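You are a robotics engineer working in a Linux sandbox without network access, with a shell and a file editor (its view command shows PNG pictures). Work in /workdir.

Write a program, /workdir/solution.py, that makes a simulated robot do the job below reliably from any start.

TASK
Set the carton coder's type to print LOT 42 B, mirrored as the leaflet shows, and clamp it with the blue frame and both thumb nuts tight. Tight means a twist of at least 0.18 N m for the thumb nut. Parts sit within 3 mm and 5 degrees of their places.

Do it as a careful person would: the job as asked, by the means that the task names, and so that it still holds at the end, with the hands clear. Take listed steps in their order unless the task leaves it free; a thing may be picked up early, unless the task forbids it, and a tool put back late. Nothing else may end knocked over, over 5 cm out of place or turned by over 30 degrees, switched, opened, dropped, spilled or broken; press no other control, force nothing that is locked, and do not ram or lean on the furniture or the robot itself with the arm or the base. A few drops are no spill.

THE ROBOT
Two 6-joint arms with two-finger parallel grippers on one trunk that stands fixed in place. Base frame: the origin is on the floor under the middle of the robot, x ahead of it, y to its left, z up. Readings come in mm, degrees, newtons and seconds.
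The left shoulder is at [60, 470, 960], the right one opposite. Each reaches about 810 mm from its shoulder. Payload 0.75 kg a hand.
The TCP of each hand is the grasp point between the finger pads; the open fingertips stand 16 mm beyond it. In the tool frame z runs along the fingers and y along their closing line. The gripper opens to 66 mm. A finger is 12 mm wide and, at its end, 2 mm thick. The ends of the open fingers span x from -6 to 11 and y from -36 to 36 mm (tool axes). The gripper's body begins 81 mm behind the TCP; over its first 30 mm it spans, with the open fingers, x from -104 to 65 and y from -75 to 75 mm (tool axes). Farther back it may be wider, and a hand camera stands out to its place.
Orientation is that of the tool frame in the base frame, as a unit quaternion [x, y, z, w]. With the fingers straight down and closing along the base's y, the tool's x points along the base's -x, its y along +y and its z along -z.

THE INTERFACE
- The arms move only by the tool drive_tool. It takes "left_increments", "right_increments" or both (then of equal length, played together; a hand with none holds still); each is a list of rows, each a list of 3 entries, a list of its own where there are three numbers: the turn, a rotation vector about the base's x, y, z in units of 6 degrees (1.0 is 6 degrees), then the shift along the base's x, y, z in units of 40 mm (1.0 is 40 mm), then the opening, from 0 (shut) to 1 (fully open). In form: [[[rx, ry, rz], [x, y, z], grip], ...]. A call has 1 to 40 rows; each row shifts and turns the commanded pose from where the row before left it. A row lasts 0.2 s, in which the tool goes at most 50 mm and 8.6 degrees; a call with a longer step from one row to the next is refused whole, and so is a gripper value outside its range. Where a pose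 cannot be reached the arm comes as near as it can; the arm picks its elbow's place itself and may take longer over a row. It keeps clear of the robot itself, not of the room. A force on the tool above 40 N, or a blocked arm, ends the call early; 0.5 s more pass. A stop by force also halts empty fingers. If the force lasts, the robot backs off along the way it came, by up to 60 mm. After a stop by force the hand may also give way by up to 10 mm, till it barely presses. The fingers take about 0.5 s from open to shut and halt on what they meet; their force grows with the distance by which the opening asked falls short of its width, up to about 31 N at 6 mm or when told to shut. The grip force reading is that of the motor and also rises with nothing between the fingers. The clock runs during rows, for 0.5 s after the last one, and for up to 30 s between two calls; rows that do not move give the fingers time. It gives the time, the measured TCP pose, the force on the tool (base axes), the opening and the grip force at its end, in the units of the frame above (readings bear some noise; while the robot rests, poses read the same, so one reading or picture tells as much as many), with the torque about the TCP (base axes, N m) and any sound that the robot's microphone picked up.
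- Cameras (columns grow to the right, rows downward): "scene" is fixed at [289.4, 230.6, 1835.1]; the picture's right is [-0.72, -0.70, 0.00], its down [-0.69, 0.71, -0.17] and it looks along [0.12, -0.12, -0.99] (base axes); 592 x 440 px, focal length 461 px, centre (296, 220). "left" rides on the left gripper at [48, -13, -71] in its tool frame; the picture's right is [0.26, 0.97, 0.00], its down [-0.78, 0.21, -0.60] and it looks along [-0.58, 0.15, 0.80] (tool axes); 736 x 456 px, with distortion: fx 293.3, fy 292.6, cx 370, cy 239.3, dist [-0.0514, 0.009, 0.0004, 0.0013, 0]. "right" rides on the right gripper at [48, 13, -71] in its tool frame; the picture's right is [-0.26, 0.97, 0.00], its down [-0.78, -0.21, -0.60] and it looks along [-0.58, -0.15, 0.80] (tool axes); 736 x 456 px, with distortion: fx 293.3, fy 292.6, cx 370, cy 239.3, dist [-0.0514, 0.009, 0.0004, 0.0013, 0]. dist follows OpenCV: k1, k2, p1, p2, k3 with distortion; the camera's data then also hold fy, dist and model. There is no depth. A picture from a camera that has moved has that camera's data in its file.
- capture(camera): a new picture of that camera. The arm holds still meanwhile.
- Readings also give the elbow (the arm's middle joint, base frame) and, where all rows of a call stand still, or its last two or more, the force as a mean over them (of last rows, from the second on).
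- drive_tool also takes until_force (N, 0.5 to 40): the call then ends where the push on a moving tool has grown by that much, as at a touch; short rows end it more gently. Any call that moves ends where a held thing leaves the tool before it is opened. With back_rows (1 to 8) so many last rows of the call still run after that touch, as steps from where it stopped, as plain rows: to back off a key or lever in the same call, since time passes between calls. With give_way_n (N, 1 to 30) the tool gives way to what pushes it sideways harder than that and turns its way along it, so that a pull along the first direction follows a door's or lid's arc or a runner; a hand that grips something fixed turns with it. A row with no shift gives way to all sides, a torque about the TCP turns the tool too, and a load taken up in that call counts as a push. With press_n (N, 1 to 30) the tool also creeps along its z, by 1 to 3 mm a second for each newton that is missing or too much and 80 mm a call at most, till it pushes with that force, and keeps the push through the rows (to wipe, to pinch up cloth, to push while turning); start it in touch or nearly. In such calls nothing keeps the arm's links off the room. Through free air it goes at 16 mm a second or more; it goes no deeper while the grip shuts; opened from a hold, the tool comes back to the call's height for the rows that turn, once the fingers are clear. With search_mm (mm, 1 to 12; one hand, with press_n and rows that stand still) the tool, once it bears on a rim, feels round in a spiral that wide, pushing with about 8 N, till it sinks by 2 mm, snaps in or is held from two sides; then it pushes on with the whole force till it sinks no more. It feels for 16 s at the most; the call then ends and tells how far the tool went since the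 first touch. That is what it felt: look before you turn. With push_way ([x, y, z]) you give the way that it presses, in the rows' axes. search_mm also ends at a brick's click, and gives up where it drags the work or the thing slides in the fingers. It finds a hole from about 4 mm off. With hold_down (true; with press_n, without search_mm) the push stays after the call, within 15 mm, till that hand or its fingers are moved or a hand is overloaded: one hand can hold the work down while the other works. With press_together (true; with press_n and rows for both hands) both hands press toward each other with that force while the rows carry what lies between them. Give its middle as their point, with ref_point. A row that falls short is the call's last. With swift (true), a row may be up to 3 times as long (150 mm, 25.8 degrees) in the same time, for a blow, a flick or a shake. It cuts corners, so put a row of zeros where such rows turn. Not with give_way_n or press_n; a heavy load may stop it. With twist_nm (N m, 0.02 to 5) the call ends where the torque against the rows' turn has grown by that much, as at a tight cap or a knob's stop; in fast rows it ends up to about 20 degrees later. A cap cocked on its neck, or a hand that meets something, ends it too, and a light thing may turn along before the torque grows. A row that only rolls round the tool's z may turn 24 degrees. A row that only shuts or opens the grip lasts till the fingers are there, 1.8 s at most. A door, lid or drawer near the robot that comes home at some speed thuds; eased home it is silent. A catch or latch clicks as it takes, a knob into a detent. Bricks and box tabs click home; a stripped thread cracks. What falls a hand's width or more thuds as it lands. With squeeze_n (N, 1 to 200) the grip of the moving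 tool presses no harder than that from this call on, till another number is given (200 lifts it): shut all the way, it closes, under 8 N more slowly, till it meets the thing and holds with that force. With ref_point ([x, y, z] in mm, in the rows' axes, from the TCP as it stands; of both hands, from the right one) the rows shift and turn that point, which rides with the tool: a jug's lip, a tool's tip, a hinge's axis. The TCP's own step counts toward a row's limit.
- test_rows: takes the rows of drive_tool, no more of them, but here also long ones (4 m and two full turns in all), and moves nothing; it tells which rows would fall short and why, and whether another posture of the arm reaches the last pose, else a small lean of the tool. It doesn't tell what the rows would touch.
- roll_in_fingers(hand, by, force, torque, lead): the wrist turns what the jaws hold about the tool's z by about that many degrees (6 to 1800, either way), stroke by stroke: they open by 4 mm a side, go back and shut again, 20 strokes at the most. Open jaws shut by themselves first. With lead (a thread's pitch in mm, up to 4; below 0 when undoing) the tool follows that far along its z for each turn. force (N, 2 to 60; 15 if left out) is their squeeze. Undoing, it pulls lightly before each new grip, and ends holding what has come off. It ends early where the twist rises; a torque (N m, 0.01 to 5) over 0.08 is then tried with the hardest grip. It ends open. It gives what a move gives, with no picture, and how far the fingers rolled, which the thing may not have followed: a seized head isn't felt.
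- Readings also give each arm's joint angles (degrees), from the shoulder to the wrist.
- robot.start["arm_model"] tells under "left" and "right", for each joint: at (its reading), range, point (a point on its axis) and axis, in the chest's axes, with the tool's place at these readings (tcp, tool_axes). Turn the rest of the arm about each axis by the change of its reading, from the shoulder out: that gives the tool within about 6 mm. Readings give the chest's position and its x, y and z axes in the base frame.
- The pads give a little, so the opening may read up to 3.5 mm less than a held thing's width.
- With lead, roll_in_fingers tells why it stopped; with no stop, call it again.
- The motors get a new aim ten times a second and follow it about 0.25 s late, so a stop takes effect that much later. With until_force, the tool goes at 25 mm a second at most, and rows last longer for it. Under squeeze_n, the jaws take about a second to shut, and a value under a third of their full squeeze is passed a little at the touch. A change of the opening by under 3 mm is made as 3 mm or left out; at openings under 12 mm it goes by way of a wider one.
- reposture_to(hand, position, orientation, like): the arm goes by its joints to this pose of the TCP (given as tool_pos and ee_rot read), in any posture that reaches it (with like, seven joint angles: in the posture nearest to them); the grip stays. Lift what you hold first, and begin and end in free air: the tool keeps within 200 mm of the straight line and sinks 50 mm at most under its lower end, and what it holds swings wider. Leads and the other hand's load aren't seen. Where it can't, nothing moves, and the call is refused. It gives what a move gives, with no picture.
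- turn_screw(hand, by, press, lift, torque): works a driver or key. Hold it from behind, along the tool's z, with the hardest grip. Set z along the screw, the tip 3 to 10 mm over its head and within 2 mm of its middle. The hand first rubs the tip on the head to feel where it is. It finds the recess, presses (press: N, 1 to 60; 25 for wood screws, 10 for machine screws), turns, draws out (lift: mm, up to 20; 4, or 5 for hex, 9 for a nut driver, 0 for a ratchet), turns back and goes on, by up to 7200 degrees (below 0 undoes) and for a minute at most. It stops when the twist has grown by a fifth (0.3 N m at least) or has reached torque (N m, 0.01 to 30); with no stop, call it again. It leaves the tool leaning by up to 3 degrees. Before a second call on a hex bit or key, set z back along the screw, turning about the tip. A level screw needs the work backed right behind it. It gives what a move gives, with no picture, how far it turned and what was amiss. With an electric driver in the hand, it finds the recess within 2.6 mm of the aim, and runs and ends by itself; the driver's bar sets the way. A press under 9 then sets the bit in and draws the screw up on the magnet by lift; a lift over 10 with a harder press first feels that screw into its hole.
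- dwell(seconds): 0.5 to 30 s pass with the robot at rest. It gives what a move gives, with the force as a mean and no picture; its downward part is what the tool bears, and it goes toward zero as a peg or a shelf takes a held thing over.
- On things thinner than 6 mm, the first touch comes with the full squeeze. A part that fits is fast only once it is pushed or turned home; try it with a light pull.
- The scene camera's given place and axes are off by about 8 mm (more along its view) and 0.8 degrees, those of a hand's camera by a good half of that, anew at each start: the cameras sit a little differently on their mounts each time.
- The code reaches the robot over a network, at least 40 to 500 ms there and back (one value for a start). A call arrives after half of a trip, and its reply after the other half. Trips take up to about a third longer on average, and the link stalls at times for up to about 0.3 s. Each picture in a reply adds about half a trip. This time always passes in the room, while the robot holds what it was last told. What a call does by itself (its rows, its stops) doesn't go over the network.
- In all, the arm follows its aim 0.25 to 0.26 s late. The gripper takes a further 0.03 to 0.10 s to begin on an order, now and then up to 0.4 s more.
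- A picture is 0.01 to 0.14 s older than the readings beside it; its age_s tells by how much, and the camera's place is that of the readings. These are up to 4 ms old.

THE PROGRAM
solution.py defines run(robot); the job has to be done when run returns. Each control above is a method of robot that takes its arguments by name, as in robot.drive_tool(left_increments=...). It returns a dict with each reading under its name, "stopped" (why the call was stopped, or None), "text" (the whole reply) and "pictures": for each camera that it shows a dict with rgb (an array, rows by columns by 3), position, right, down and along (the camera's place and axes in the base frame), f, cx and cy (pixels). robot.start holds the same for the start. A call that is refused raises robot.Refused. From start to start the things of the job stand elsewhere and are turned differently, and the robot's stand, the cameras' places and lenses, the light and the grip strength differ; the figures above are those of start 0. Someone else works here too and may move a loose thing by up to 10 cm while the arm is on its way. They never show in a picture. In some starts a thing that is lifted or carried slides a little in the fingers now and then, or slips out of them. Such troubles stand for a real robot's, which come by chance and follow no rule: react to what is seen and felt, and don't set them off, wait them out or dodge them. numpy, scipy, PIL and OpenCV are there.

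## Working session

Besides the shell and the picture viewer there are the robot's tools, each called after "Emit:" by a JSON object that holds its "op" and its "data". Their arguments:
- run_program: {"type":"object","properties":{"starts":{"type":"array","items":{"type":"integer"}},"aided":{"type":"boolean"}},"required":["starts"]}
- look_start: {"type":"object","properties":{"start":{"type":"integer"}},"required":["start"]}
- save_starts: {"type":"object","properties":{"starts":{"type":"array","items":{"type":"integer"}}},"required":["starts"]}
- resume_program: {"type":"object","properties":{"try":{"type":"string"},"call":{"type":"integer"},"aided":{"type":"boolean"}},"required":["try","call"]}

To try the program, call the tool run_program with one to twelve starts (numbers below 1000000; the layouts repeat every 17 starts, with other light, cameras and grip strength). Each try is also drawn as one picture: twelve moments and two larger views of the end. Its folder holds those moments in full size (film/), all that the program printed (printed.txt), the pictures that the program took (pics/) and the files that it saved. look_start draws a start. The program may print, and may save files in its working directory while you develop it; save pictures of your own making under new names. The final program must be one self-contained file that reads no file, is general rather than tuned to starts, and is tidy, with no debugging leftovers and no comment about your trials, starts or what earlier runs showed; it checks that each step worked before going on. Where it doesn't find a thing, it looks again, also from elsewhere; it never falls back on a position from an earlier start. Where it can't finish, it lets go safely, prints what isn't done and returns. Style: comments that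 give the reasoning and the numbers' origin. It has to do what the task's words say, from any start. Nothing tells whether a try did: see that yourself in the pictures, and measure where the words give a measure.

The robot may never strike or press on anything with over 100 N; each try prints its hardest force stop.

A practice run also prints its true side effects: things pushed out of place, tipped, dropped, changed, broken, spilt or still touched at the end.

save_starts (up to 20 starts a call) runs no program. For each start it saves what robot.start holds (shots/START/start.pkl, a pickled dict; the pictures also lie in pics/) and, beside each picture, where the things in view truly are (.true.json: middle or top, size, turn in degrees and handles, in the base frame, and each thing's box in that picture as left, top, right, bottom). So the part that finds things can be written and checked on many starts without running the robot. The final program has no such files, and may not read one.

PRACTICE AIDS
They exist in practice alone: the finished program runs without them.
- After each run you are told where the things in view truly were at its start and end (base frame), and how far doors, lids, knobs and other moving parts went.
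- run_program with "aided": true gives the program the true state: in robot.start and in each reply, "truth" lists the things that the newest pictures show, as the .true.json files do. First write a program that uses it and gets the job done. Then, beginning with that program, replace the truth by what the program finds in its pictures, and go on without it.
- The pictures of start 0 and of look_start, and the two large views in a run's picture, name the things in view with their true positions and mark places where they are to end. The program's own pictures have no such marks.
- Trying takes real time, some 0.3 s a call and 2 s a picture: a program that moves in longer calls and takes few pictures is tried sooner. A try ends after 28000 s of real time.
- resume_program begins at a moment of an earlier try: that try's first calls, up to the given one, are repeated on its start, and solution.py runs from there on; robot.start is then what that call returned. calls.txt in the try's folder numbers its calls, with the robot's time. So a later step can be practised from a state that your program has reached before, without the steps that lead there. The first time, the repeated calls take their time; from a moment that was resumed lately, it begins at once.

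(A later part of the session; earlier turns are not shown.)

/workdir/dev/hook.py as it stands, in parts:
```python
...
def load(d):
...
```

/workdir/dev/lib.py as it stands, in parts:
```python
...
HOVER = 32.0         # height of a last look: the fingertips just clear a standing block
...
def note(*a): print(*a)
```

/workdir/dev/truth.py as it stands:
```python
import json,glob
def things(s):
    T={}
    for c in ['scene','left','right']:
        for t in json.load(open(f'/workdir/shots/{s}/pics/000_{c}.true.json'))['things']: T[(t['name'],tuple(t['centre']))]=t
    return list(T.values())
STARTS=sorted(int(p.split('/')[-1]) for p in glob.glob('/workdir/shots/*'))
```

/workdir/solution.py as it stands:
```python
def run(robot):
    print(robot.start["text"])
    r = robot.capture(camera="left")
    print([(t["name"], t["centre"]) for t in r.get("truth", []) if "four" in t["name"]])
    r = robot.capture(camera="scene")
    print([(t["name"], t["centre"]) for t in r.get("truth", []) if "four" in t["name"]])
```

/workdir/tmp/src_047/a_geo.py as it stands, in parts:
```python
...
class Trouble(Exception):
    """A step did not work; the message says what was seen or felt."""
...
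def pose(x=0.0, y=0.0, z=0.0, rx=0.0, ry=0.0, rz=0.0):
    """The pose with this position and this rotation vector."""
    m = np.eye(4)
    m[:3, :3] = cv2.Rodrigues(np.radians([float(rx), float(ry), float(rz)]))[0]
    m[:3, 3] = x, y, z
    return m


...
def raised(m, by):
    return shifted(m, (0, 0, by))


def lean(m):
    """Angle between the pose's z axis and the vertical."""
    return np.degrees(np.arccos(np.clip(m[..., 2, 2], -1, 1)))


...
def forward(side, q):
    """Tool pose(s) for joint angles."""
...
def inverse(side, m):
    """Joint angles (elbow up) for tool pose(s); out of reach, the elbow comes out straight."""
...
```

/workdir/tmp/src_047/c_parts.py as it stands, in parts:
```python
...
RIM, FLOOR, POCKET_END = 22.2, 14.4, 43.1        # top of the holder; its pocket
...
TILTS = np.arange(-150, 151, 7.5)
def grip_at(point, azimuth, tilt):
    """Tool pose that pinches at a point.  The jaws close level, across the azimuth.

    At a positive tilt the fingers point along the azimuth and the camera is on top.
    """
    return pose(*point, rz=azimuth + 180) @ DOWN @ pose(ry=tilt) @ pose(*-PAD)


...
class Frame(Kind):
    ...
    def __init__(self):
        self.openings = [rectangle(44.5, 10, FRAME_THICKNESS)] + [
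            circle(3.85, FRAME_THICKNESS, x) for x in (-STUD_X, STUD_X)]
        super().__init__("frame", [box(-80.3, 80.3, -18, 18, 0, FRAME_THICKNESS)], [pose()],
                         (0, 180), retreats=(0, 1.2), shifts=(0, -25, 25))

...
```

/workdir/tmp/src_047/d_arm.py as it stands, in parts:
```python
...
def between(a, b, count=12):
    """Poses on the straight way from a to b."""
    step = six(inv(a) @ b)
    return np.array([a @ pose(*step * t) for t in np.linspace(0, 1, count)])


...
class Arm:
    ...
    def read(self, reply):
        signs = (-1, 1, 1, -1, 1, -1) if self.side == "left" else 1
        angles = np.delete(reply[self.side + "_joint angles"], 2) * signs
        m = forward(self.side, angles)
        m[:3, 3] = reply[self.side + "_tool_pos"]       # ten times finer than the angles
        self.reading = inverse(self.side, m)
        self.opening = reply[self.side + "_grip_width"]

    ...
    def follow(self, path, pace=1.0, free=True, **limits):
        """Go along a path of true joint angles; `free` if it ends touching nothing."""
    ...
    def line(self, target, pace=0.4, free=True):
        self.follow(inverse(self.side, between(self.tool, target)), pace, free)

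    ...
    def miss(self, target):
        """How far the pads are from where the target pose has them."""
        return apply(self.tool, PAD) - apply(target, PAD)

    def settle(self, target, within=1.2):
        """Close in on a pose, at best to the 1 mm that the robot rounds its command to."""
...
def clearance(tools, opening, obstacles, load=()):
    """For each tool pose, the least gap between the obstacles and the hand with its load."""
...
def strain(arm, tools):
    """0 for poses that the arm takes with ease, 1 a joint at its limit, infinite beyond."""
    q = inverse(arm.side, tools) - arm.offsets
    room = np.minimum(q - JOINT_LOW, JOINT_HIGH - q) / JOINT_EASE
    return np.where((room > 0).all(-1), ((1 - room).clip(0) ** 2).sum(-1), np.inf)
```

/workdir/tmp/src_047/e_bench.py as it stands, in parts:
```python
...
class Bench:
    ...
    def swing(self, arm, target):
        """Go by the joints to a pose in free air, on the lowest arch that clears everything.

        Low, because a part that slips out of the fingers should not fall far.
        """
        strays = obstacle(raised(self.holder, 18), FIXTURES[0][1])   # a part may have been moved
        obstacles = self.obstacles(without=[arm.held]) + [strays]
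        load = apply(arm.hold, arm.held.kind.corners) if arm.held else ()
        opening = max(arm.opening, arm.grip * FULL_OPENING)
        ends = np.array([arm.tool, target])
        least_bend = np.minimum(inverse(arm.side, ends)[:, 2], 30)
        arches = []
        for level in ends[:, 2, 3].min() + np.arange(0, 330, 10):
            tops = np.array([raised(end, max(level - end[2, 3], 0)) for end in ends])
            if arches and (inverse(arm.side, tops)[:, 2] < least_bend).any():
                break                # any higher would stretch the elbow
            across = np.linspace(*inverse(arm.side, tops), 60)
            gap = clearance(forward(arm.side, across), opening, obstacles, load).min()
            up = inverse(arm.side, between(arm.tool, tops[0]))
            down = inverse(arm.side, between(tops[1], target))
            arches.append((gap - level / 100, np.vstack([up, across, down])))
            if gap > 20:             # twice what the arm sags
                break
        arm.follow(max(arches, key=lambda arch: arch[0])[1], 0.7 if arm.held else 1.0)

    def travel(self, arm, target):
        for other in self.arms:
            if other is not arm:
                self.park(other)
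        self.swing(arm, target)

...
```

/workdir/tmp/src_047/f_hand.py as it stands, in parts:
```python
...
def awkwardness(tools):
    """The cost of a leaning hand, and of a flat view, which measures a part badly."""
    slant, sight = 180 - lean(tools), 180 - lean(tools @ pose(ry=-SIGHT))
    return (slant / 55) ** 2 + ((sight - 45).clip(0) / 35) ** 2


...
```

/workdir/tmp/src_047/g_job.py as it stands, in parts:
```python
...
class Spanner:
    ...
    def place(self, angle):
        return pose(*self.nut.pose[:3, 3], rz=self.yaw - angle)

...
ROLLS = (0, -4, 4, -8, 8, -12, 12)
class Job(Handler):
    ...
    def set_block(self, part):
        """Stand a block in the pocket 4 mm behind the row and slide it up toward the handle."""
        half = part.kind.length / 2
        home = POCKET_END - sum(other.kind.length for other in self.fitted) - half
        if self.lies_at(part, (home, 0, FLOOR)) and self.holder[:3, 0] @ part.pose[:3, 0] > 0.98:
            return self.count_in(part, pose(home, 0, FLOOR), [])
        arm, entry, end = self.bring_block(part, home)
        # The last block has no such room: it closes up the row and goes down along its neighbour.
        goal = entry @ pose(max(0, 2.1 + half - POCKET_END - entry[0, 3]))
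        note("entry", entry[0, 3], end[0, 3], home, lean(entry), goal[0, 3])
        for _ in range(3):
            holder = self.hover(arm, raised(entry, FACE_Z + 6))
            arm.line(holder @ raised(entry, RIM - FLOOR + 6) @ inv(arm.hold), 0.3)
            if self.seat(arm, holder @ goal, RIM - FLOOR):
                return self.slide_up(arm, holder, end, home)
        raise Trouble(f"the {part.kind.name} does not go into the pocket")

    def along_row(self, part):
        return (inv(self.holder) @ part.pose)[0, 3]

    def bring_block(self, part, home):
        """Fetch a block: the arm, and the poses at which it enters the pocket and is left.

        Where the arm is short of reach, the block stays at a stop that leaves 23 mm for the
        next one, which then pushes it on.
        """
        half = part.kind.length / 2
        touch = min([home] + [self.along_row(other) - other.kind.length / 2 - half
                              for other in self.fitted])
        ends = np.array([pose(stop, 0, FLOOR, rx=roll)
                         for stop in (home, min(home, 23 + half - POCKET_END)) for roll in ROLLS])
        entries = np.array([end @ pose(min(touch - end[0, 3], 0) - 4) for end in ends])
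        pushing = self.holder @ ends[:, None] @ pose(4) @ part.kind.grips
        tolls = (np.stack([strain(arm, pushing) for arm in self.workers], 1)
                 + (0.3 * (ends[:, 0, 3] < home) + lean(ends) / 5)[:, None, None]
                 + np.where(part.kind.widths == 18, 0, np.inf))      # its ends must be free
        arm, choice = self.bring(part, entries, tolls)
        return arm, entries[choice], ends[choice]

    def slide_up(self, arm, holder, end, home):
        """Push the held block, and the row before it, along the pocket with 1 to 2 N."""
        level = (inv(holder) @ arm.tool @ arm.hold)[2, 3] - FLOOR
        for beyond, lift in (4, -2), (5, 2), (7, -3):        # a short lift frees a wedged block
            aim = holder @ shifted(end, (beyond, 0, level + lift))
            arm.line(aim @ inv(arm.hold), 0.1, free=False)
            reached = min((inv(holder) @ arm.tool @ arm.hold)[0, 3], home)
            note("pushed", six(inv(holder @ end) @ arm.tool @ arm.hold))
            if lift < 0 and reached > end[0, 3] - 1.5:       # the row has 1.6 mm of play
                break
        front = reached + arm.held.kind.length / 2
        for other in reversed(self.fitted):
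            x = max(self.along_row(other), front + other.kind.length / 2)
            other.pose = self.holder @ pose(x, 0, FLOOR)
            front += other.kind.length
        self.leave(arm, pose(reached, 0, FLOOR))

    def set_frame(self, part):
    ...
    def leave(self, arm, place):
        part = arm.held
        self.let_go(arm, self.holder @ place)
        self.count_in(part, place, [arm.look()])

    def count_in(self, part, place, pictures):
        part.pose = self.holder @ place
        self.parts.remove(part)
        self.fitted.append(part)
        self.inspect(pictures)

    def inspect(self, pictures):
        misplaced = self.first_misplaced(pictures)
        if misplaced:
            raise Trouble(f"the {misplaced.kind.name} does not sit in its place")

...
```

```bash
cd /workdir && grep -l "held thing left" runs/*/out.txt runs/*/printed.txt 2>/dev/null; grep -h "held thing left" runs/*/out.txt | cut -c1-200 | head -20; python3 build.py dev; cat build.py; df -h . | tail -1
```

```text
runs/020_start3/out.txt
runs/023_start3/out.txt
runs/026_start1/out.txt
runs/028_start14/out.txt
runs/031_start13/out.txt
runs/032_start1/out.txt
runs/032_start10/out.txt
runs/032_start3/out.txt
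runs/032_start9/out.txt
runs/034_start11/out.txt
runs/034_start25/out.txt
runs/034_start3/out.txt
runs/036_start48/out.txt
runs/036_start50/out.txt
runs/037_start160/out.txt
runs/037_start53/out.txt
runs/044_start116/out.txt
runs/044_start95/out.txt
runs/026_start1/printed.txt
runs/028_start14/printed.txt
runs/031_start13/printed.txt
runs/032_start1/printed.txt
runs/032_start10/printed.txt
runs/032_start3/printed.txt
runs/032_start9/printed.txt
runs/034_start11/printed.txt
runs/034_start25/printed.txt
runs/034_start3/printed.txt
runs/036_start48/printed.txt
runs/036_start50/printed.txt
runs/037_start160/printed.txt
runs/037_start53/printed.txt
runs/044_start116/printed.txt
runs/044_start95/printed.txt
runs/047_start1004/printed.txt
runs/048_start1010/printed.txt
runs/048_start1012/printed.txt
runs/049_start1012/printed.txt
[190 402s] REPLY drive_tool stopped in row 4 (left hand): the held thing left the tool; the commanded pose is now the measured one ['stopped in row 4 (left hand): the held thing left the tool; the com
<run_path>.Trouble: the left arm did not get there: stopped in row 4 (left hand): the held thing left the tool; the commanded pose is now the measured one
[358 801s] REPLY drive_tool stopped in row 1 (right hand): the held thing left the tool; the commanded pose is now the measured one ['stopped in row 1 (right hand): the held thing left the tool; the c
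[359 801s] CRASH Trouble('the right arm did not get there: stopped in row 1 (right hand): the held thing left the tool; the commanded pose is now the measured one') 
[304 716s] REPLY drive_tool stopped in row 17 (right hand): the held thing left the tool; the commanded pose is now the measured one ['stopped in row 17 (right hand): the held thing left the tool; the
[304 716s] TROUBLE the right arm halted: stopped in row 17 (right hand): the held thing left the tool; the commanded pose is now the measured one
[120 272s] REPLY drive_tool stopped in row 6 (left hand): the held thing left the tool; the commanded pose is now the measured one ['stopped in row 6 (left hand): the held thing left the tool; the com
[120 272s] TROUBLE the left arm halted: stopped in row 6 (left hand): the held thing left the tool; the commanded pose is now the measured one
[100 244s] REPLY drive_tool stopped in row 11 (left hand): the held thing left the tool; the commanded pose is now the measured one ['stopped in row 11 (left hand): the held thing left the tool; the c
[100 244s] TROUBLE the left arm halted: stopped in row 11 (left hand): the held thing left the tool; the commanded pose is now the measured one
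[201 459s] REPLY drive_tool stopped in row 7 (right hand): the held thing left the tool; the commanded pose is now the measured one ['stopped in row 7 (right hand): the held thing left the tool; the c
[201 459s] TROUBLE the right arm halted: stopped in row 7 (right hand): the held thing left the tool; the commanded pose is now the measured one
[114 265s] REPLY drive_tool stopped in row 6 (left hand): the held thing left the tool; the commanded pose is now the measured one ['stopped in row 6 (left hand): the held thing left the tool; the com
[114 265s] TROUBLE the left arm halted: stopped in row 6 (left hand): the held thing left the tool; the commanded pose is now the measured one
[124 274s] REPLY drive_tool stopped in row 4 (left hand): the held thing left the tool; the commanded pose is now the measured one ['stopped in row 4 (left hand): the held thing left the tool; the com
[124 274s] TROUBLE the left arm halted: stopped in row 4 (left hand): the held thing left the tool; the commanded pose is now the measured one
[82 196s] REPLY drive_tool stopped in row 4 (left hand): the held thing left the tool; the commanded pose is now the measured one ['stopped in row 4 (left hand): the held thing left the tool; the comm
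[82 196s] TROUBLE the left arm halted: stopped in row 4 (left hand): the held thing left the tool; the commanded pose is now the measured one
[105 245s] REPLY drive_tool stopped in row 7 (left hand): the held thing left the tool; the commanded pose is now the measured one ['stopped in row 7 (left hand): the held thing left the tool; the com
[105 245s] TROUBLE the left arm halted: stopped in row 7 (left hand): the held thing left the tool; the commanded pose is now the measured one
import glob,sys
# usage: build.py [dev tail file]   -> dev/lib.py (plain) and solution.py
src='\n\n'.join(open(f).read() for f in sorted(glob.glob('/workdir/src/*.py')))
open('/workdir/dev/lib.py','w').write(src+'\ndef note(*a): print(*a)\n')
if len(sys.argv)>1:
    tail='' if sys.argv[1]=='final' else '\n\n'+''.join(open(f).read() for f in sys.argv[1:] if f!='dev')+'\nimport sys;sys.path.insert(0,"/workdir/dev")\nimport hook\nrun=hook.wrap(run,globals())\n'
    if sys.argv[1]=='final': src=''.join(l for l in src.splitlines(True) if 'note(' not in l)
    open('/workdir/solution.py','w').write(src+tail)
/dev/vda        252G   29G   53G  35% /
```

Emit:
{"op": "run_program", "data": {"starts": [1004,1010,1012], "aided": true}}

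```text
start 1004: the program ran to its end; ended at 1672 s after 793 calls; force stops 0; side effects: none; picture: runs/050_start1004/film.png
truly, at the start (base frame, mm): letter b type block middle [510.0, 46.0, 761.0], turned -119.0 degrees; figure two type block middle [463.0, 118.0, 761.0], turned -29.0 degrees; figure four type block middle [453.0, -96.0, 763.0], turned -109.0 degrees; word lot type block middle [312.0, 143.0, 761.0], turned 81.0 degrees; clamp frame middle [365.0, -240.0, 762.0], turned -69.0 degrees; thumb nut middle [486.0, 286.0, 759.0], turned 19.0 degrees; thumb nut middle [482.0, 219.0, 759.0], turned -107.0 degrees; frame rest middle [365.0, -240.0, 753.0], turned -69.0 degrees; leaflet middle [553.0, -436.0, 880.0], turned -134.0 degrees; type holder middle [502.0, -118.0, 769.0], turned -89.0 degrees; figure one type block middle [366.0, 41.0, 769.0], turned -89.0 degrees; figure seven type block middle [367.0, -50.0, 769.0], turned -89.0 degrees; letter a type block middle [365.0, 156.0, 769.0], turned -89.0 degrees; type board middle [366.0, 56.0, 751.0], turned -89.0 degrees; rear open box tuck flap middle [718.0, -204.0, 919.0], turned to 62.0 degrees (shut 10.0, open 80.0); rear open box lid middle [737.0, -201.0, 862.0], turned to 115.0 degrees (shut 0.0, open 115.0)
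truly, at the end (base frame, mm): letter b type block middle [502.0, -39.0, 774.0], turned -90.0 degrees; figure two type block middle [502.0, -55.0, 774.0], turned -90.0 degrees; figure four type block middle [502.0, -71.0, 774.0], turned -90.0 degrees; word lot type block middle [502.0, -97.0, 774.0], turned -90.0 degrees; clamp frame middle [503.0, -73.0, 772.0], turned 90.0 degrees; thumb nut middle [501.0, -3.0, 787.0], turned -144.0 degrees; thumb nut middle [502.0, -143.0, 787.0], turned -3.0 degrees; leaflet middle [553.0, -436.0, 880.0], turned -134.0 degrees; frame rest middle [366.0, -240.0, 753.0], turned -69.0 degrees; letter a type block middle [365.0, 156.0, 769.0], turned -89.0 degrees
truly, parts that move: rear open box tuck flap turns from 10 (shut) to 80 (open) degrees: 62 at the start, 62 to 62 on the way, 62 at the end; rear open box lid turns from 0 (shut) to 115 (open) degrees: 115 at the start, 115 to 115 on the way, 115 at the end
Trying again: the right arm halted: stopped in row 4 (right hand): the held thing left the tool; the commanded pose is now the measured one
Trying again: the nut is not where it was

start 1010: the program ran to its end; ended at 1494 s after 698 calls; force stops 0; side effects: none; picture: runs/050_start1010/film.png
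truly, at the start (base frame, mm): letter b type block middle [530.0, 203.0, 767.0], turned -89.0 degrees; figure two type block middle [528.0, 128.0, 767.0], turned -76.0 degrees; figure four type block middle [456.0, 51.0, 767.0], turned -172.0 degrees; word lot type block middle [451.0, 258.0, 767.0], turned 97.0 degrees; clamp frame middle [366.0, -210.0, 769.0], turned -88.0 degrees; thumb nut middle [458.0, 113.0, 766.0], turned -41.0 degrees; thumb nut middle [320.0, 173.0, 766.0], turned 27.0 degrees; frame rest middle [366.0, -210.0, 760.0], turned -88.0 degrees; figure seven type block middle [394.0, -1.0, 775.0], turned -88.0 degrees; type holder middle [531.0, -65.0, 776.0], turned -88.0 degrees; figure one type block middle [390.0, 90.0, 775.0], turned -88.0 degrees; letter a type block middle [386.0, 205.0, 775.0], turned -88.0 degrees; type board middle [390.0, 105.0, 758.0], turned -88.0 degrees; leaflet middle [591.0, -381.0, 887.0], turned -133.0 degrees; rear open box tuck flap middle [749.0, -145.0, 926.0], turned to 62.0 degrees (shut 10.0, open 80.0)
truly, at the end (base frame, mm): letter b type block middle [529.0, 14.0, 781.0], turned -88.0 degrees; figure two type block middle [529.0, -3.0, 781.0], turned -88.0 degrees; figure four type block middle [530.0, -18.0, 781.0], turned -88.0 degrees; word lot type block middle [531.0, -44.0, 781.0], turned -88.0 degrees; clamp frame middle [531.0, -19.0, 779.0], turned 92.0 degrees; thumb nut middle [532.0, -90.0, 794.0], turned 161.0 degrees; thumb nut middle [527.0, 50.0, 794.0], turned -41.0 degrees; leaflet middle [591.0, -381.0, 887.0], turned -133.0 degrees; frame rest middle [366.0, -210.0, 760.0], turned -87.0 degrees; letter a type block middle [386.0, 205.0, 775.0], turned -88.0 degrees
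truly, parts that move: rear open box tuck flap turns from 10 (shut) to 80 (open) degrees: 62 at the start, 62 to 62 on the way, 62 at the end; rear open box lid turns from 0 (shut) to 115 (open) degrees: 115 at the start, 115 to 115 on the way, 115 at the end; rear open box right dust flap turns from 0 (shut) to 150 (open) degrees: 112 at the start, 112 to 112 on the way, 112 at the end

start 1012: the program ran to its end; ended at 1340 s after 600 calls; force stops 0; side effects: none; picture: runs/050_start1012/film.png
truly, at the start (base frame, mm): letter b type block middle [295.0, 231.0, 756.0], turned 169.0 degrees; figure two type block middle [354.0, -110.0, 756.0], turned 30.0 degrees; figure four type block middle [287.0, 135.0, 756.0], turned 103.0 degrees; word lot type block middle [381.0, 327.0, 756.0], turned 0.0 degrees; clamp frame middle [309.0, -236.0, 758.0], turned -64.0 degrees; thumb nut middle [506.0, 94.0, 755.0], turned 140.0 degrees; thumb nut middle [284.0, 84.0, 755.0], turned 2.0 degrees; letter a type block middle [356.0, 197.0, 764.0], turned -96.0 degrees; figure one type block middle [344.0, 83.0, 764.0], turned -96.0 degrees; type board middle [346.0, 98.0, 747.0], turned -96.0 degrees; figure seven type block middle [336.0, -8.0, 764.0], turned -96.0 degrees; marker cap middle [600.0, 197.0, 751.0], turned 2.0 degrees; marker pen middle [603.0, 145.0, 752.0], turned 2.0 degrees; type holder middle [463.0, -90.0, 765.0], turned -96.0 degrees; frame rest middle [309.0, -236.0, 749.0], turned -64.0 degrees; packing slip middle [698.0, 53.0, 743.0], turned 89.0 degrees
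truly, at the end (base frame, mm): letter b type block middle [471.0, -11.0, 770.0], turned -96.0 degrees; figure two type block middle [470.0, -27.0, 770.0], turned -96.0 degrees; figure four type block middle [468.0, -43.0, 770.0], turned -96.0 degrees; word lot type block middle [465.0, -69.0, 770.0], turned -96.0 degrees; clamp frame middle [468.0, -45.0, 767.0], turned 84.0 degrees; thumb nut middle [460.0, -115.0, 782.0], turned 42.0 degrees; thumb nut middle [475.0, 25.0, 782.0], turned -169.0 degrees; leaflet middle [480.0, -411.0, 875.0], turned -141.0 degrees; frame rest middle [309.0, -237.0, 749.0], turned -64.0 degrees; letter a type block middle [356.0, 197.0, 764.0], turned -96.0 degrees
truly, parts that move: rear open box tuck flap turns from 10 (shut) to 80 (open) degrees: 62 at the start, 62 to 62 on the way, 62 at the end; rear open box lid turns from 0 (shut) to 115 (open) degrees: 115 at the start, 115 to 115 on the way, 115 at the end; rear open box right dust flap turns from 0 (shut) to 150 (open) degrees: 112 at the start, 112 to 112 on the way, 112 at the end; rear open box left dust flap turns from 0 (shut) to 150 (open) degrees: 112 at the start, 112 to 112 on the way, 112 at the end
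```

```bash
cd /workdir && grep -n "note(" src/*.py | cut -c1-170; grep -A14 "TROUBLE.*held thing left" runs/050_start1004/out.txt | cut -c1-200
```

```text
src/d_arm.py:168:            note("far off", self.miss(forward(self.side, path[-1])))
src/e_bench.py:253:            note("holder", arm.side, found.share, found.count, six(inv(self.holder) @ found.pose), arm.joints.round())
src/e_bench.py:401:            note("spot", spot.round(), part.kind.name, part.score, part.middle, round(lean(part.pose)))
src/e_bench.py:402:            note("VIEWS", spot, views, kinds[0].stuff, self.holder)
src/e_bench.py:427:        for view in views: note("PIC", "check%d" % views.index(view), view, part.middle, 40 + 50 * (part.kind is FRAME), [(part.kind.marks, found)])
src/e_bench.py:428:        note("inspect", part.kind.name, share, six(off), share_reversed)
src/e_bench.py:481:        note("parts", *["%s %.2f %d," % (p.kind.name, p.score, lean(p.pose)) for p in self.parts])
src/f_hand.py:103:        note("plan", part.kind.name, self.workers[a].side, g // len(TILTS), TILTS[g % len(TILTS)], taking[a, g], onward[a, g], final.min())
src/f_hand.py:153:        note("draw nearer", part.kind.name, arm.side, openings[o], 180 - lean(tool), ends[costs.argmin(), :3, 3])
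src/f_hand.py:185:        note("PIC", "measure", picture, part.middle, 40 + 50 * (part.kind is FRAME), [(part.kind.edges, found.pose)])
src/f_hand.py:186:        note("measure", part.kind.name, found.share, found.count, six(inv(part.pose) @ found.pose))
src/f_hand.py:205:        note("at grip", arm.miss(target))
src/f_hand.py:209:        note("shut", arm.miss(target), arm.opening, width)
src/f_hand.py:232:        note("hold", kind.name, found.share, six(inv(pads) @ found.pose)[[0, 2, 4]], free.share, six(inv(pads) @ free.pose)[[0, 2, 4]])
src/f_hand.py:235:        note("PIC", "hold", picture, pads[:3, 3], 30, [(kind.edges, found.pose @ local), (kind.edges, pads @ local)])
src/f_hand.py:256:        note("put down", arm.miss(tool))
src/g_job.py:45:        note("TRU", arm, self.place(self.angle), inv(self.grip), 360 * self.nut.turns, limit.get("twist_nm", 0), int(resisted), round(self.angle - start))
src/g_job.py:98:            note("STATE", self, len(self.fitted), troubles)
src/g_job.py:105:                note("TROUBLE", trouble)
src/g_job.py:151:        note("PIC", "sight", picture, arm.tool[:3, 3], 65, [(pocket_edges, found.pose)])
src/g_job.py:152:        note("sight", found.share, found.count, six(inv(self.holder) @ found.pose))
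src/g_job.py:176:            note("seat", six(inv(goal) @ arm.tool @ arm.hold), arm.opening)
src/g_job.py:179:                note("seat", six(inv(goal) @ arm.tool @ arm.hold), arm.opening)
src/g_job.py:202:        note("STATE", self, part.kind.name)
src/g_job.py:214:        note("entry", entry[0, 3], end[0, 3], home, lean(entry), goal[0, 3])
src/g_job.py:251:            note("pushed", six(inv(holder @ end) @ arm.tool @ arm.hold))
src/g_job.py:332:        note("strokes", self.workers[a].side, TILTS[g], 15 * spans[span], strokes.min())
src/g_job.py:361:        note("CRASH" * (not isinstance(trouble, Trouble)), "GIVE UP", __import__("traceback").format_exc())
src/g_job.py:363:    note("STATE", job, "end", job.undone())
[124 279s] TROUBLE the right arm halted: stopped in row 4 (right hand): the held thing left the tool; the commanded pose is now the measured one
[124 279s] STATE 1 1
[131 288s] inspect LOT 0.95 [ 1.41 -0.25  0.43 -0.14  0.52  0.5 ] 0.63
[141 305s] spot [442. -58. 746.] 7 0.77 [441.28 -57.73 757.19] 93
[145 315s] spot [508.  40. 746.] B 0.86 [510.01  47.79 760.33] 1
[145 315s] spot [364. -49. 746.] 7 0.78 [366.75 -49.15 767.97] 2
[145 315s] spot [487. -90. 775.] 1 0.35 [513.77 -98.84 753.71] 91
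[149 328s] spot [487. -90. 775.] 2 0.56 [497.41 -94.38 788.96] 92
[149 328s] spot [528.  16. 775.] B 0.09 [522.48  33.02 774.79] 7
[153 339s] spot [528.  16. 775.] 1 0.11 [523.53  29.09 794.53] 11
[153 339s] parts frame 0.92 2, 2 0.83 0, A 0.80 1, 1 0.78 1, nut 0.91 1, nut 0.87 0, B 0.86 0, 7 0.78 2, 4 0.75 82,
[153 339s] plan 4 right 2 60.00 1.84 3.43 0.09
[155 351s] measure 4 0.76 62 [ 1.17  0.38  0.11  0.08 -0.54 -0.11]
[157 355s] at grip [ 1.16 -0.57  0.88]
[158 356s] shut [ 1.19 -0.55  0.8 ] 17.20 18.00
```

```bash
cd /workdir && cat > tmp/slips.py <<'E'
import sys,glob,re,pickle,numpy as np
np.set_printoptions(suppress=True,precision=0,linewidth=200)
for f in sorted(glob.glob('runs/0[2-9]*/out.txt')):
    T=open(f).read()
    if 'held thing left' not in T: continue
    d=f[:-8]
    L=[]
    try: h=open(d+'/log.pkl','rb')
    except Exception: print(d,'nolog');continue
    while 1:
        try: n,k,r=pickle.load(h)
        except Exception: break
        if isinstance(r,dict): r.pop('pictures',None)
        L.append((n,k,r))
    lines=T.split('\n')
    for i,(n,k,r) in enumerate(L):
        if isinstance(r,dict) and r.get('stopped') and 'held thing' in r['stopped']:
            side='left' if 'left hand' in r['stopped'] else 'right'
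            at=[j for j,l in enumerate(lines) if l.startswith('[%d '%i)]
            if not at: continue
            pl=[l for l in lines[:at[0]] if ' plan ' in l]
            name=pl[-1].split()[3] if pl else '?'
            pos=np.array(r[side+'_tool_pos']);prev=np.array(L[i-1][2][side+'_tool_pos'])
            heard=[l for l in r['text'].split('\n') if 'heard' in l]
            key={'4':'four','2':'two','B':'letter b','LOT':'lot','nut':'nut','frame':'clamp'}.get(name,'?')
            land=None;tab=None
            for n2,k2,r2 in L[i+1:i+60]:
                if n2=='capture' and isinstance(r2,dict):
                    c=[np.array(t['centre']) for t in r2.get('truth',[]) if key in t['name']]
                    if c:
                        c=min(c,key=lambda c:np.linalg.norm(c-pos))
                        if key!='nut' or np.linalg.norm((c-pos)[:2])<150: land=c;break
            sp=[l for l in lines if ' spot [' in l]
            tab=float(re.findall(r'\[([^\]]*)\]',sp[0])[1].split()[2]) if sp else 0
            if land is None:
                s=[l for l in lines[at[0]:at[0]+40] if ' spot [' in l]
                land=[re.sub(r'.*?spot \[.*?\] ','',x) for x in s][:4]
                print(d[5:],i,name,pl[-1].split()[5:7] if pl else '',re.findall(r'row \d+',r['stopped']),len(k[side+'_increments']),'pos',pos,'h',round(pos[2]-tab),'moved',pos-prev,heard,land)
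            else: print(d[5:],i,name,pl[-1].split()[5:7] if pl else '',re.findall(r'row \d+',r['stopped']),len(k[side+'_increments']),'pos',pos,'h',round(pos[2]-tab),'moved',pos-prev,heard,'LAND',land-pos,round(np.linalg.norm((land-pos)[:2])))
E
python3 tmp/slips.py | cut -c1-330
```

```text
Traceback (most recent call last):
  File "/workdir/tmp/slips.py", line 23, in <module>
    pos=np.array(r[side+'_tool_pos']);prev=np.array(L[i-1][2][side+'_tool_pos'])
                                                    ~~~~~~~~~^^^^^^^^^^^^^^^^^^
KeyError: 'left_tool_pos'
```

```bash
cd /workdir && sed -i "s/prev=np.array(L\[i-1\]\[2\]\[side+'_tool_pos'\])/prev=np.array([x[2][side+'_tool_pos'] for x in L[:i] if isinstance(x[2],dict) and side+'_tool_pos' in x[2]][-1])/" tmp/slips.py && python3 tmp/slips.py | cut -c1-330
```

```text
020_start3 190 B ['0', '0.00'] ['row 4'] 11 pos [399.  29. 830.] h 68 moved [-54. -21.  19.] [] []
026_start1 304 frame ['1', '7.50'] ['row 17'] 31 pos [ 457. -136.  830.] h 70 moved [ 94. 103.  23.] [] LAND [-10. -14. -54.] 17
028_start14 120 2 ['0', '7.50'] ['row 6'] 7 pos [356. 405. 819.] h 52 moved [ 0. -1. 32.] [] LAND [ -8.  -3. -50.] 9
031_start13 100 LOT ['0', '45.00'] ['row 11'] 12 pos [546.  32. 831.] h 61 moved [  31. -246.   20.] [] LAND [-86. -30. -62.] 91
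032_start1 201 frame ['0', '-15.00'] ['row 7'] 27 pos [ 397. -197.  847.] h 86 moved [35. 46. 38.] [] LAND [-24.  -9. -86.] 26
032_start10 114 4 ['0', '45.00'] ['row 6'] 7 pos [476. 142. 805.] h 45 moved [-1. -0. 31.] [] LAND [ -9. -33. -49.] 34
032_start3 124 4 ['1', '22.50'] ['row 4'] 40 pos [550.  76. 825.] h 64 moved [-6. -4. 21.] [] LAND [ 27.  18. -67.] 32
032_start9 82 LOT ['0', '37.50'] ['row 4'] 40 pos [388. 318. 870.] h 110 moved [10. -4. 62.] [] LAND [  21.  -38. -110.] 43
032_start9 105 LOT ['3', '-67.50'] ['row 7'] 7 pos [413. 268. 800.] h 40 moved [ 0.  1. 31.] [] LAND [ -3.  11. -40.] 12
032_start9 163 LOT ['2', '0.00'] ['row 10'] 32 pos [340. -51. 823.] h 63 moved [56. 13. 14.] [] LAND [-19.  -7. -52.] 20
034_start11 286 B ['2', '0.00'] ['row 7'] 13 pos [501. 209. 851.] h 84 moved [ 27. -95.  33.] [] LAND [ 60. 131. -87.] 144
034_start11 478 frame ['0', '30.00'] ['row 7'] 10 pos [511. 104. 844.] h 78 moved [118. 171.  19.] [] LAND [-56. -88. -84.] 104
034_start25 191 4 ['0', '0.00'] ['row 6'] 7 pos [ 435. -263.  823.] h 52 moved [ 0.  0. 31.] [] LAND [ -5.  -4. -50.] 7
034_start3 254 4 ['1', '-60.00'] ['row 5'] 24 pos [564. 130. 836.] h 75 moved [-26. -71.  40.] [] LAND [ 36.  68. -78.] 77
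036_start48 136 LOT ['3', '67.50'] ['row 7'] 7 pos [441. 322. 791.] h 38 moved [ 1. -1. 32.] [] LAND [  6.  -3. -39.] 7
036_start48 450 B ['2', '0.00'] ['row 8'] 34 pos [333.  -5. 834.] h 81 moved [36. 14. 31.] [] LAND [ 34.  13. -84.] 36
036_start48 565 frame ['1', '30.00'] ['row 14'] 32 pos [360. -92. 846.] h 93 moved [33. 69. 49.] [] LAND [ -8. -11. -94.] 13
036_start50 212 frame ['0', '-150.00'] ['row 2'] 2 pos [ 414. -130.  786.] h 20 moved [0. 0. 0.] [] LAND [  9.   3. -20.] 10
036_start50 243 frame ['0', '-150.00'] ['row 2'] 2 pos [ 422. -128.  786.] h 20 moved [ 1. -1.  0.] [] LAND [ 10.   0. -20.] 10
036_start50 276 frame ['0', '-150.00'] ['row 2'] 2 pos [ 427. -126.  786.] h 20 moved [-1.  0.  0.] [] LAND [ 14.   1. -19.] 14
037_start160 88 LOT ['0', '30.00'] ['row 5'] 40 pos [408.  90. 866.] h 97 moved [  6. -12.  54.] [] LAND [-24.  -4. -90.] 25
037_start160 135 LOT ['0', '15.00'] ['row 7'] 7 pos [420.  46. 819.] h 50 moved [ 0. -1. 31.] [] LAND [  7.  -9. -47.] 11
037_start53 165 frame ['0', '15.00'] ['row 7'] 7 pos [ 363. -217.  813.] h 45 moved [ 0. -0. 32.] [] LAND [  0.   5. -41.] 5
044_start116 239 frame ['1', '30.00'] ['row 36'] 40 pos [504. -28. 857.] h 99 moved [128. 181.  52.] [] ['frame 0.92 [452.53 -50.01 751.33] 3', '7 0.79 [387.77  30.32 767.55] 0', 'nut 0.86 [406.7  -90.62 758.02] 0', 'nut 0.94 [463.4   41.77 758.82] 90']
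044_start95 349 4 ['0', '-150.00'] ['row 3'] 7 pos [519.  -4. 793.] h 42 moved [-1.  0. 20.] [] ['4 0.85 [448.25  -1.38 751.92] 2', '7 0.78 [419.71  77.36 759.65] 1', 'nut 0.91 [336.26 -15.93 751.09] 2']
050_start1004 124 4 ['2', '15.00'] ['row 4'] 10 pos [477. -88. 841.] h 83 moved [29. 14. 30.] [] LAND [-37.  30. -86.] 48
```

```bash
cd /workdir && cat dev/feas.py; python3 build.py; python3 dev/feas.py 78 112 210 248 2>&1 | tail -30; python3 - <<'E'
import json,glob,numpy as np
R=[]
for f in glob.glob('/workdir/shots/*/pics/*scene.true.json'):
    T=json.load(open(f));T=T if isinstance(T,list) else T.get('things',T)
    for t in T:
        if 'holder' in t['name']: R.append((int(f.split('/')[3]),*t.get('centre',t.get('middle'))[:2],t.get('yaw',t.get('turn'))))
R=np.array(R);print(len(R))
d=np.minimum(np.hypot(R[:,1]-60,R[:,2]-470),np.hypot(R[:,1]-60,R[:,2]+470))
np.set_printoptions(suppress=True,precision=0)
print(np.c_[R,d][np.argsort(-d)[:14]])
E
```

```text
import sys;sys.path.insert(0,'/workdir/dev')
from dbg import *
from truth import *
import lib,types,hook,multiprocessing as mp
lib.note=lambda *a:0
K=dict(BLOCKS,nut=NUT,frame=FRAME)
def make(s):
    j=Job(types.SimpleNamespace(start=pickle.load(open(f'/workdir/shots/{s}/start.pkl','rb'))));T=things(s)
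    h=[t for t in T if t['name']=='type holder'][0];j.holder=pose(*h['centre'][:2],h['centre'][2]-22,rz=h['yaw'])@pose(-45);j.workers=j.arms
    j.room=2*cv2.distanceTransform(np.pad(np.ones(j.work_area(2,4).shape[:2],np.uint8),1),cv2.DIST_L2,5)[1:-1,1:-1]
    for t in T:
        k=K.get(NAMES.get(t['name'].replace(' type block','')))
        if k: j.parts.append(Part(k,pose(*t['centre'],rz=t['yaw'])@(pose(rx=100) if t['tilt']==100 else pose(ry=90) if t['tilt']==90 else pose())@pose(*-k.middle),1))
        if t['name'] in('type board','frame rest'):
            g=j.work_area(2,4);j.room=np.minimum(j.room,distance(g,[Obstacle(inv(pose(*t['centre'],rz=t['yaw'])),np.array(t['size'])/2)])).astype(np.float32)
    return j
def f(s):
    try: j=make(s)
    except IndexError: return f'{s} no holder'
    o=[]
    def pick(arm,part,g): arm.held,arm.hold,arm.grip_index=part,inv(part.kind.grips[g]),g;o.append('%s%d%s'%(arm.side[0],TILTS[g%len(TILTS)],{0:'',1:'o',1.5:'s',2.5:'so'}[part.kind.risks[g]]))
    def put(arm,tool): arm.held.pose=arm.held.kind.settled(tool@arm.hold,j.table);arm.held=None
    class Done(Exception): pass
    def hover(arm,place):
        p=arm.held;arm.held=None;j.parts.remove(p);j.fitted.append(p);place=place.copy();place[2,3]={NUT:34.4,FRAME:22.4}.get(p.kind,14.4);place[0,3]+=4*(p.kind.stuff=='brass');p.pose=j.holder@place
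        if lean(place)>1: o.append('R')
        if p.kind.stuff=='brass':
            L=sys._getframe(1).f_locals;x=L['stop'];o.append('<'*int(x<L['home']));place[0,3]=x;p.pose=j.holder@place;front=x+L['half']
            for other,x in reversed(L['row']): other.pose=j.holder@pose(max(x,front+other.kind.length/2),0,FLOOR);front+=other.kind.length
        st=strain(arm,p.pose@inv(arm.hold))
        if st>.3: o.append('!%.1f'%st)
        raise Done
    def tighten(n): p=j.spanner_for(n);o.append('[%s%d/%d]'%(p.arm.side[0],round(180-lean(p.grip)),p.longest));j.tight.append(n)
    j.draw_nearer=lambda p:o.append("DRAG");j.free_hands=lambda:0;j.pick,j.put_down,j.hover,j.tighten,j.survey=pick,put,hover,tighten,lambda:0
    j.read_anew=lambda *a:0
    for a in j.arms: a.look=lambda:0
    while j.undone():
        try: j.next_step()
        except Done: pass
        except Trouble as t: o.append('## '+str(t));break
        o.append(' ')
    return f'{s}: '+''.join(o)
if __name__=='__main__':
    for l in mp.Pool(2).imap(f,[int(a) for a in sys.argv[1:]]): print(l)
78 no holder
112: ## no hand reaches the place of the LOT
210 no holder
248 no holder
214
[[112. 660. -84. -57. 713.]
 [131. 545.   3. -84. 673.]
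 [284. 545.   3. -84. 673.]
 [233. 545.   3. -84. 673.]
 [ 12. 545.   3. -84. 673.]
 [250. 545.   3. -84. 673.]
 [148. 545.   3. -84. 673.]
 [282. 591. -69. -57. 665.]
 [ 10. 591. -69. -57. 665.]
 [ 61. 591. -69. -57. 665.]
 [214. 591. -69. -57. 665.]
 [146. 591. -69. -57. 665.]
 [299. 591. -69. -57. 665.]
 [ 13. 552. -27. -88. 662.]]
```

```bash
cd /workdir && python3 - <<'E'
import json,glob,numpy as np,collections
S={}
for d in glob.glob('/workdir/shots/*'):
    s=int(d.split('/')[-1]);D={}
    for f in glob.glob(d+'/pics/*.true.json'):
        T=json.load(open(f));T=T if isinstance(T,list) else T.get('things',T)
        for t in T: D[t['name']]=(*t.get('centre')[:2],t.get('yaw'))
    S[s]=D
print(len(S))
for k in range(17):
    C=collections.Counter(tuple(round(v) for v in S[s]['type holder']) if 'type holder' in S[s] else ('B',s,*[round(v) for v in S[s].get('type board',())]) for s in S if s%17==k)
    print(k,' '.join(f'{c}x{p}' if c>1 else str(p) for p,c in C.most_common()).replace(', ',','))
E
```

```text
217
0 10x(523,-39,-91) 3x(472,-88,-91)
1 10x(502,-118,-90) 3x(502,-118,-89)
2 7x(484,-78,-82) 5x(484,-77,-82) (526,-21,-82)
3 8x(482,-179,-98) 5x(483,-178,-98)
4 12x(522,-93,-82) (529,-143,-82)
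5 12x(511,53,-86) (515,3,-86)
6 10x(461,-68,-101) (519,-28,-101) ('B',210,561,-418,-101) (528,-40,-56)
7 12x(531,-65,-88) (487,-217,-88)
8 8x(465,-59,-85) 2x(465,-58,-85) (533,-253,-85) (532,-253,-85)
9 10x(463,-90,-96) (508,-144,-96) (453,-189,-96)
10 6x(591,-69,-57) 4x(451,-75,-102) ('B',248,567,-411,-103) (642,-627,-102) (510,-37,-102) (660,-84,-57) ('B',78,455,16,-58)
11 10x(508,58,-86) (471,-145,-86)
12 6x(545,3,-84) 6x(501,-52,-84)
13 12x(506,-129,-88) (552,-27,-88)
14 10x(472,5,-94) 2x(519,-48,-94)
15 10x(473,-67,-96) 3x(423,-62,-96)
16 8x(491,-17,-81) 5x(491,-16,-81)
```

```bash
cd /workdir && cat dev/ed.py && python3 - <<'E'
import sys;sys.path.insert(0,'dev')
def sub(f,a,b):
    s=open(f).read();assert s.count(a)==1,(s.count(a),a);open(f,'w').write(s.replace(a,b))
f='src/e_bench.py'
sub(f,'''        """Go by the joints to a pose in free air, on the lowest arch that clears everything.

        Low, because a part that slips out of the fingers should not fall far.
        """
''','''        """Go by the joints to a pose in free air, on the lowest arch that clears everything.

        A part that slips out of the fingers bounces the farther the deeper it falls, and the
        bench's edge is near.  So a loaded hand also dips wherever there is room to spare.
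        """
''')
sub(f,'''            across = np.linspace(*inverse(arm.side, tops), 60)
            gap = clearance(forward(arm.side, across), opening, obstacles, load).min()
            up = inverse(arm.side, between(arm.tool, tops[0]))
            down = inverse(arm.side, between(tops[1], target))
            arches.append((gap - level / 100, np.vstack([up, across, down])))
            if gap > 20:             # twice what the arm sags
                break
        arm.follow(max(arches, key=lambda arch: arch[0])[1], 0.7 if arm.held else 1.0)
''','''            across = forward(arm.side, np.linspace(*inverse(arm.side, tops), 60))
            spare = clearance(across, opening, obstacles, load) - 20     # twice what the arm sags
            arches.append((spare.min() - level / 100, across, spare))
            if spare.min() > 0:
                break
        _, across, spare = max(arches, key=lambda arch: arch[0])
        if arm.held:
            across[:, 2, 3] -= spare.clip(0)
        way = np.vstack([between(arm.tool, across[0]), across, between(across[-1], target)])
        arm.follow(inverse(arm.side, way), 0.7 if arm.held else 1.0)
''')
f='src/g_job.py'
sub(f,'''            return self.count_in(part, pose(home, 0, FLOOR), [])
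''','''            return self.count_in(part, pose(home, 0, FLOOR), [])
        if self.row_end() + POCKET_END < 12:         # less room than any block needs
            self.make_room()
''')
sub(f,'''    def bring_block(self, part, home):
        """Fetch a block: the arm, and the poses at which it enters the pocket and is left.

        Where the arm is short of reach, the block stays at a stop that leaves 23 mm for the
        next one, which then pushes it on.
        """
        half = part.kind.length / 2
        touch = min([home] + [self.along_row(other) - other.kind.length / 2 - half
                              for other in self.fitted])
        ends = np.array([pose(stop, 0, FLOOR, rx=roll)
                         for stop in (home, min(home, 23 + half - POCKET_END)) for roll in ROLLS])
''','''    def row_end(self):
        return min([POCKET_END] + [self.along_row(part) - part.kind.length / 2
                                   for part in self.fitted])

    def row_pushed_to(self, end):
        """Note where the blocks are now that something has come up to this place in the pocket."""
        for part in reversed(self.fitted):
            x = max(self.along_row(part), end + part.kind.length / 2)
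            part.pose = self.holder @ pose(x, 0, FLOOR)
            end += part.kind.length

    def bring_block(self, part, home):
        """Fetch a block: the arm, and the poses at which it enters the pocket and is left.

        Where the arm is short of reach, the block stays at a stop that leaves 23 mm for the
        next one, which then pushes it on; as a last resort it stays just where it went in.
        """
        half = part.kind.length / 2
        touch = min(home, self.row_end() - half)
        stops = np.minimum(home, np.array([np.inf, 23, 4]) + half - POCKET_END)
        ends = np.array([pose(stop, 0, FLOOR, rx=roll) for stop in stops for roll in ROLLS])
        short = np.repeat((0, 0.3, 4) * (stops < home), len(ROLLS))
''')
sub(f,'''                 + (0.3 * (ends[:, 0, 3] < home) + lean(ends) / 5)[:, None, None]
''','''                 + (short + lean(ends) / 5)[:, None, None]
''')
sub(f,'''        front = reached + arm.held.kind.length / 2
        for other in reversed(self.fitted):
            x = max(self.along_row(other), front + other.kind.length / 2)
            other.pose = self.holder @ pose(x, 0, FLOOR)
            front += other.kind.length
        self.leave(arm, pose(reached, 0, FLOOR))
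''','''        self.row_pushed_to(reached + arm.held.kind.length / 2)
        self.leave(arm, pose(reached, 0, FLOOR))

    def make_room(self):
        """Push the row up with the back of the shut fingers, which can lean in from the side.

        They are 7 mm thick where they meet a block's top, and start 4 mm short of it.
        """
        closed = POCKET_END - sum(part.kind.length for part in self.fitted)
        leans = np.array([grip_at((0, 0, FLOOR + 18), azimuth, tilt)
                          for azimuth in (90, 270) for tilt in TILTS[abs(TILTS) <= 60]])
        starts, ends = (self.holder @ pose(x) @ leans for x in (self.row_end() - 11, closed - 3))
        costs = np.array([sum(strain(arm, tools) for tools in (raised(starts, HOVER), starts, ends))
                          for arm in self.workers]) + awkwardness(starts)
        if np.isinf(costs.min()):
            raise Trouble("no hand can push the row up")
        a, t = np.unravel_index(costs.argmin(), costs.shape)
        arm = self.workers[a]
        arm.grip = 0.0
        self.travel(arm, raised(starts[t], HOVER))
        arm.settle(starts[t], 2)
        arm.line(ends[t], 0.1, free=False)
        note("made room", arm.side, 180 - lean(ends[t]), arm.miss(ends[t]) @ self.holder[:3, :3])
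        arm.line(raised(starts[t], HOVER), 0.3)
        self.row_pushed_to(closed)
        self.inspect([])
''')
sub('src/c_parts.py','shifts=(0, -25, 25))','shifts=(0, -25, 25, -50, 50))')
f='dev/feas.py'
sub(f,'''L=sys._getframe(1).f_locals;x=L['stop'];o.append('<'*int(x<L['home']));place[0,3]=x;p.pose=j.holder@place;front=x+L['half']
            for other,x in reversed(L['row']): other.pose=j.holder@pose(max(x,front+other.kind.length/2),0,FLOOR);front+=other.kind.length''',
'''L=sys._getframe(1).f_locals;x=L['end'][0,3];o.append('<'*int(x<L['home']));place[0,3]=x;p.pose=j.holder@place
            j.fitted.pop();j.row_pushed_to(x+L['half']);j.fitted.append(p)''')
sub(f,"    j.read_anew=lambda *a:0\n","    j.read_anew=lambda *a:0\n    j.travel=lambda arm,t:o.append('PUSH%s%d,'%(arm.side[0],round(180-lean(t))));j.inspect=lambda p:0\n    for a in j.arms: a.settle=a.line=lambda *a,**k:0\n")
sub(f,"{0:'',1:'o',1.5:'s',2.5:'so'}","{0:'',1:'o',1.5:'s',2.5:'so',2:'O',3.5:'sO'}")
E
python3 build.py; time python3 dev/feas.py 112 10 12 13 95 0 1 2 3 4 5 6 7 8 9 11 14 15 16 2>&1 | tail -30
```

```text
def sub(f,a,b):
    f='/workdir/src/'+f+'.py';s=open(f).read();assert s.count(a)==1,(f,s.count(a),a[:60]);open(f,'w').write(s.replace(a,b))
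def span(f,a,z,b):
    "replace from a up to (not including) z"
    f='/workdir/src/'+f+'.py';s=open(f).read();assert s.count(a)==1,(f,s.count(a),a[:60]);i=s.index(a);j=s.index(z,i+1) if z else len(s);open(f,'w').write(s[:i]+b+s[j:])
112: ## no hand reaches the place of the LOT
10: r0l37<!0.6 l37< l37 l30 r15l37!1.1 r30 [r30/45] r30 [l22/60] 
12: l22< l30 l22 l15 r22l30 l37 [r30/60] l-7 [l15/120] 
13: l45< l37< l37 l7l30 l37o r30 [r22/45] l15 [l22/90] 
95: r-7r22 l15r37 l37R l30R r30 l37 [r15/90] l-15 [l22/90] 
0: l0l37< r-7l37 l30 l22 r37 l37 [r22/90] l-15 [l15/60] 
1: r30r-7 r-15 l0r30 r37 r7 l0r30 [r0/180] l22 [r22/60] 
2: l30< r22 l-22 r22 r15 r0 [r0/180] l7 [l15/120] 
3: l-7r7 l22r0 l30r0 l-15r0 r0 r0 [r0/180] l37 [r15/90] 
4: l22r7 r30r15 r15 l-15r30 r15 r0 [r0/180] r30 [r22/60] 
5: l22 l15 l15 l67l7 r-15l22 l30 [r22/60] l0 [l0/180] 
6: r7 l0l30 l67l30 l22 r-15 r-7 [r0/180] l-15 [l15/90] 
7: l37R< r37R l37 l37 r37 r37 [r15/90] l15 [l22/60] 
8: l22< l22 l-15 l15 r15 l37 [r0/180] l-7 [l8/120] 
9: l-37< l30< r15 l22 r7 l37 [r0/180] l-15 [l15/90] 
11: l7 l7 l0 l0 l30 l15 [l22/90] l0 [l0/180] 
14: l15 l7 l7 l0 r30 l22 [r15/90] l-7 [l0/180] 
15: l22R< r15r22 l60r22 l22 r15 l37 [r0/180] l7 [l15/90] 
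16: l22 l15 l0R l7 r37 l30 [r15/90] l0 [l0/180] 
real	1m4.417s
user	1m58.629s
sys	0m0.351s
```

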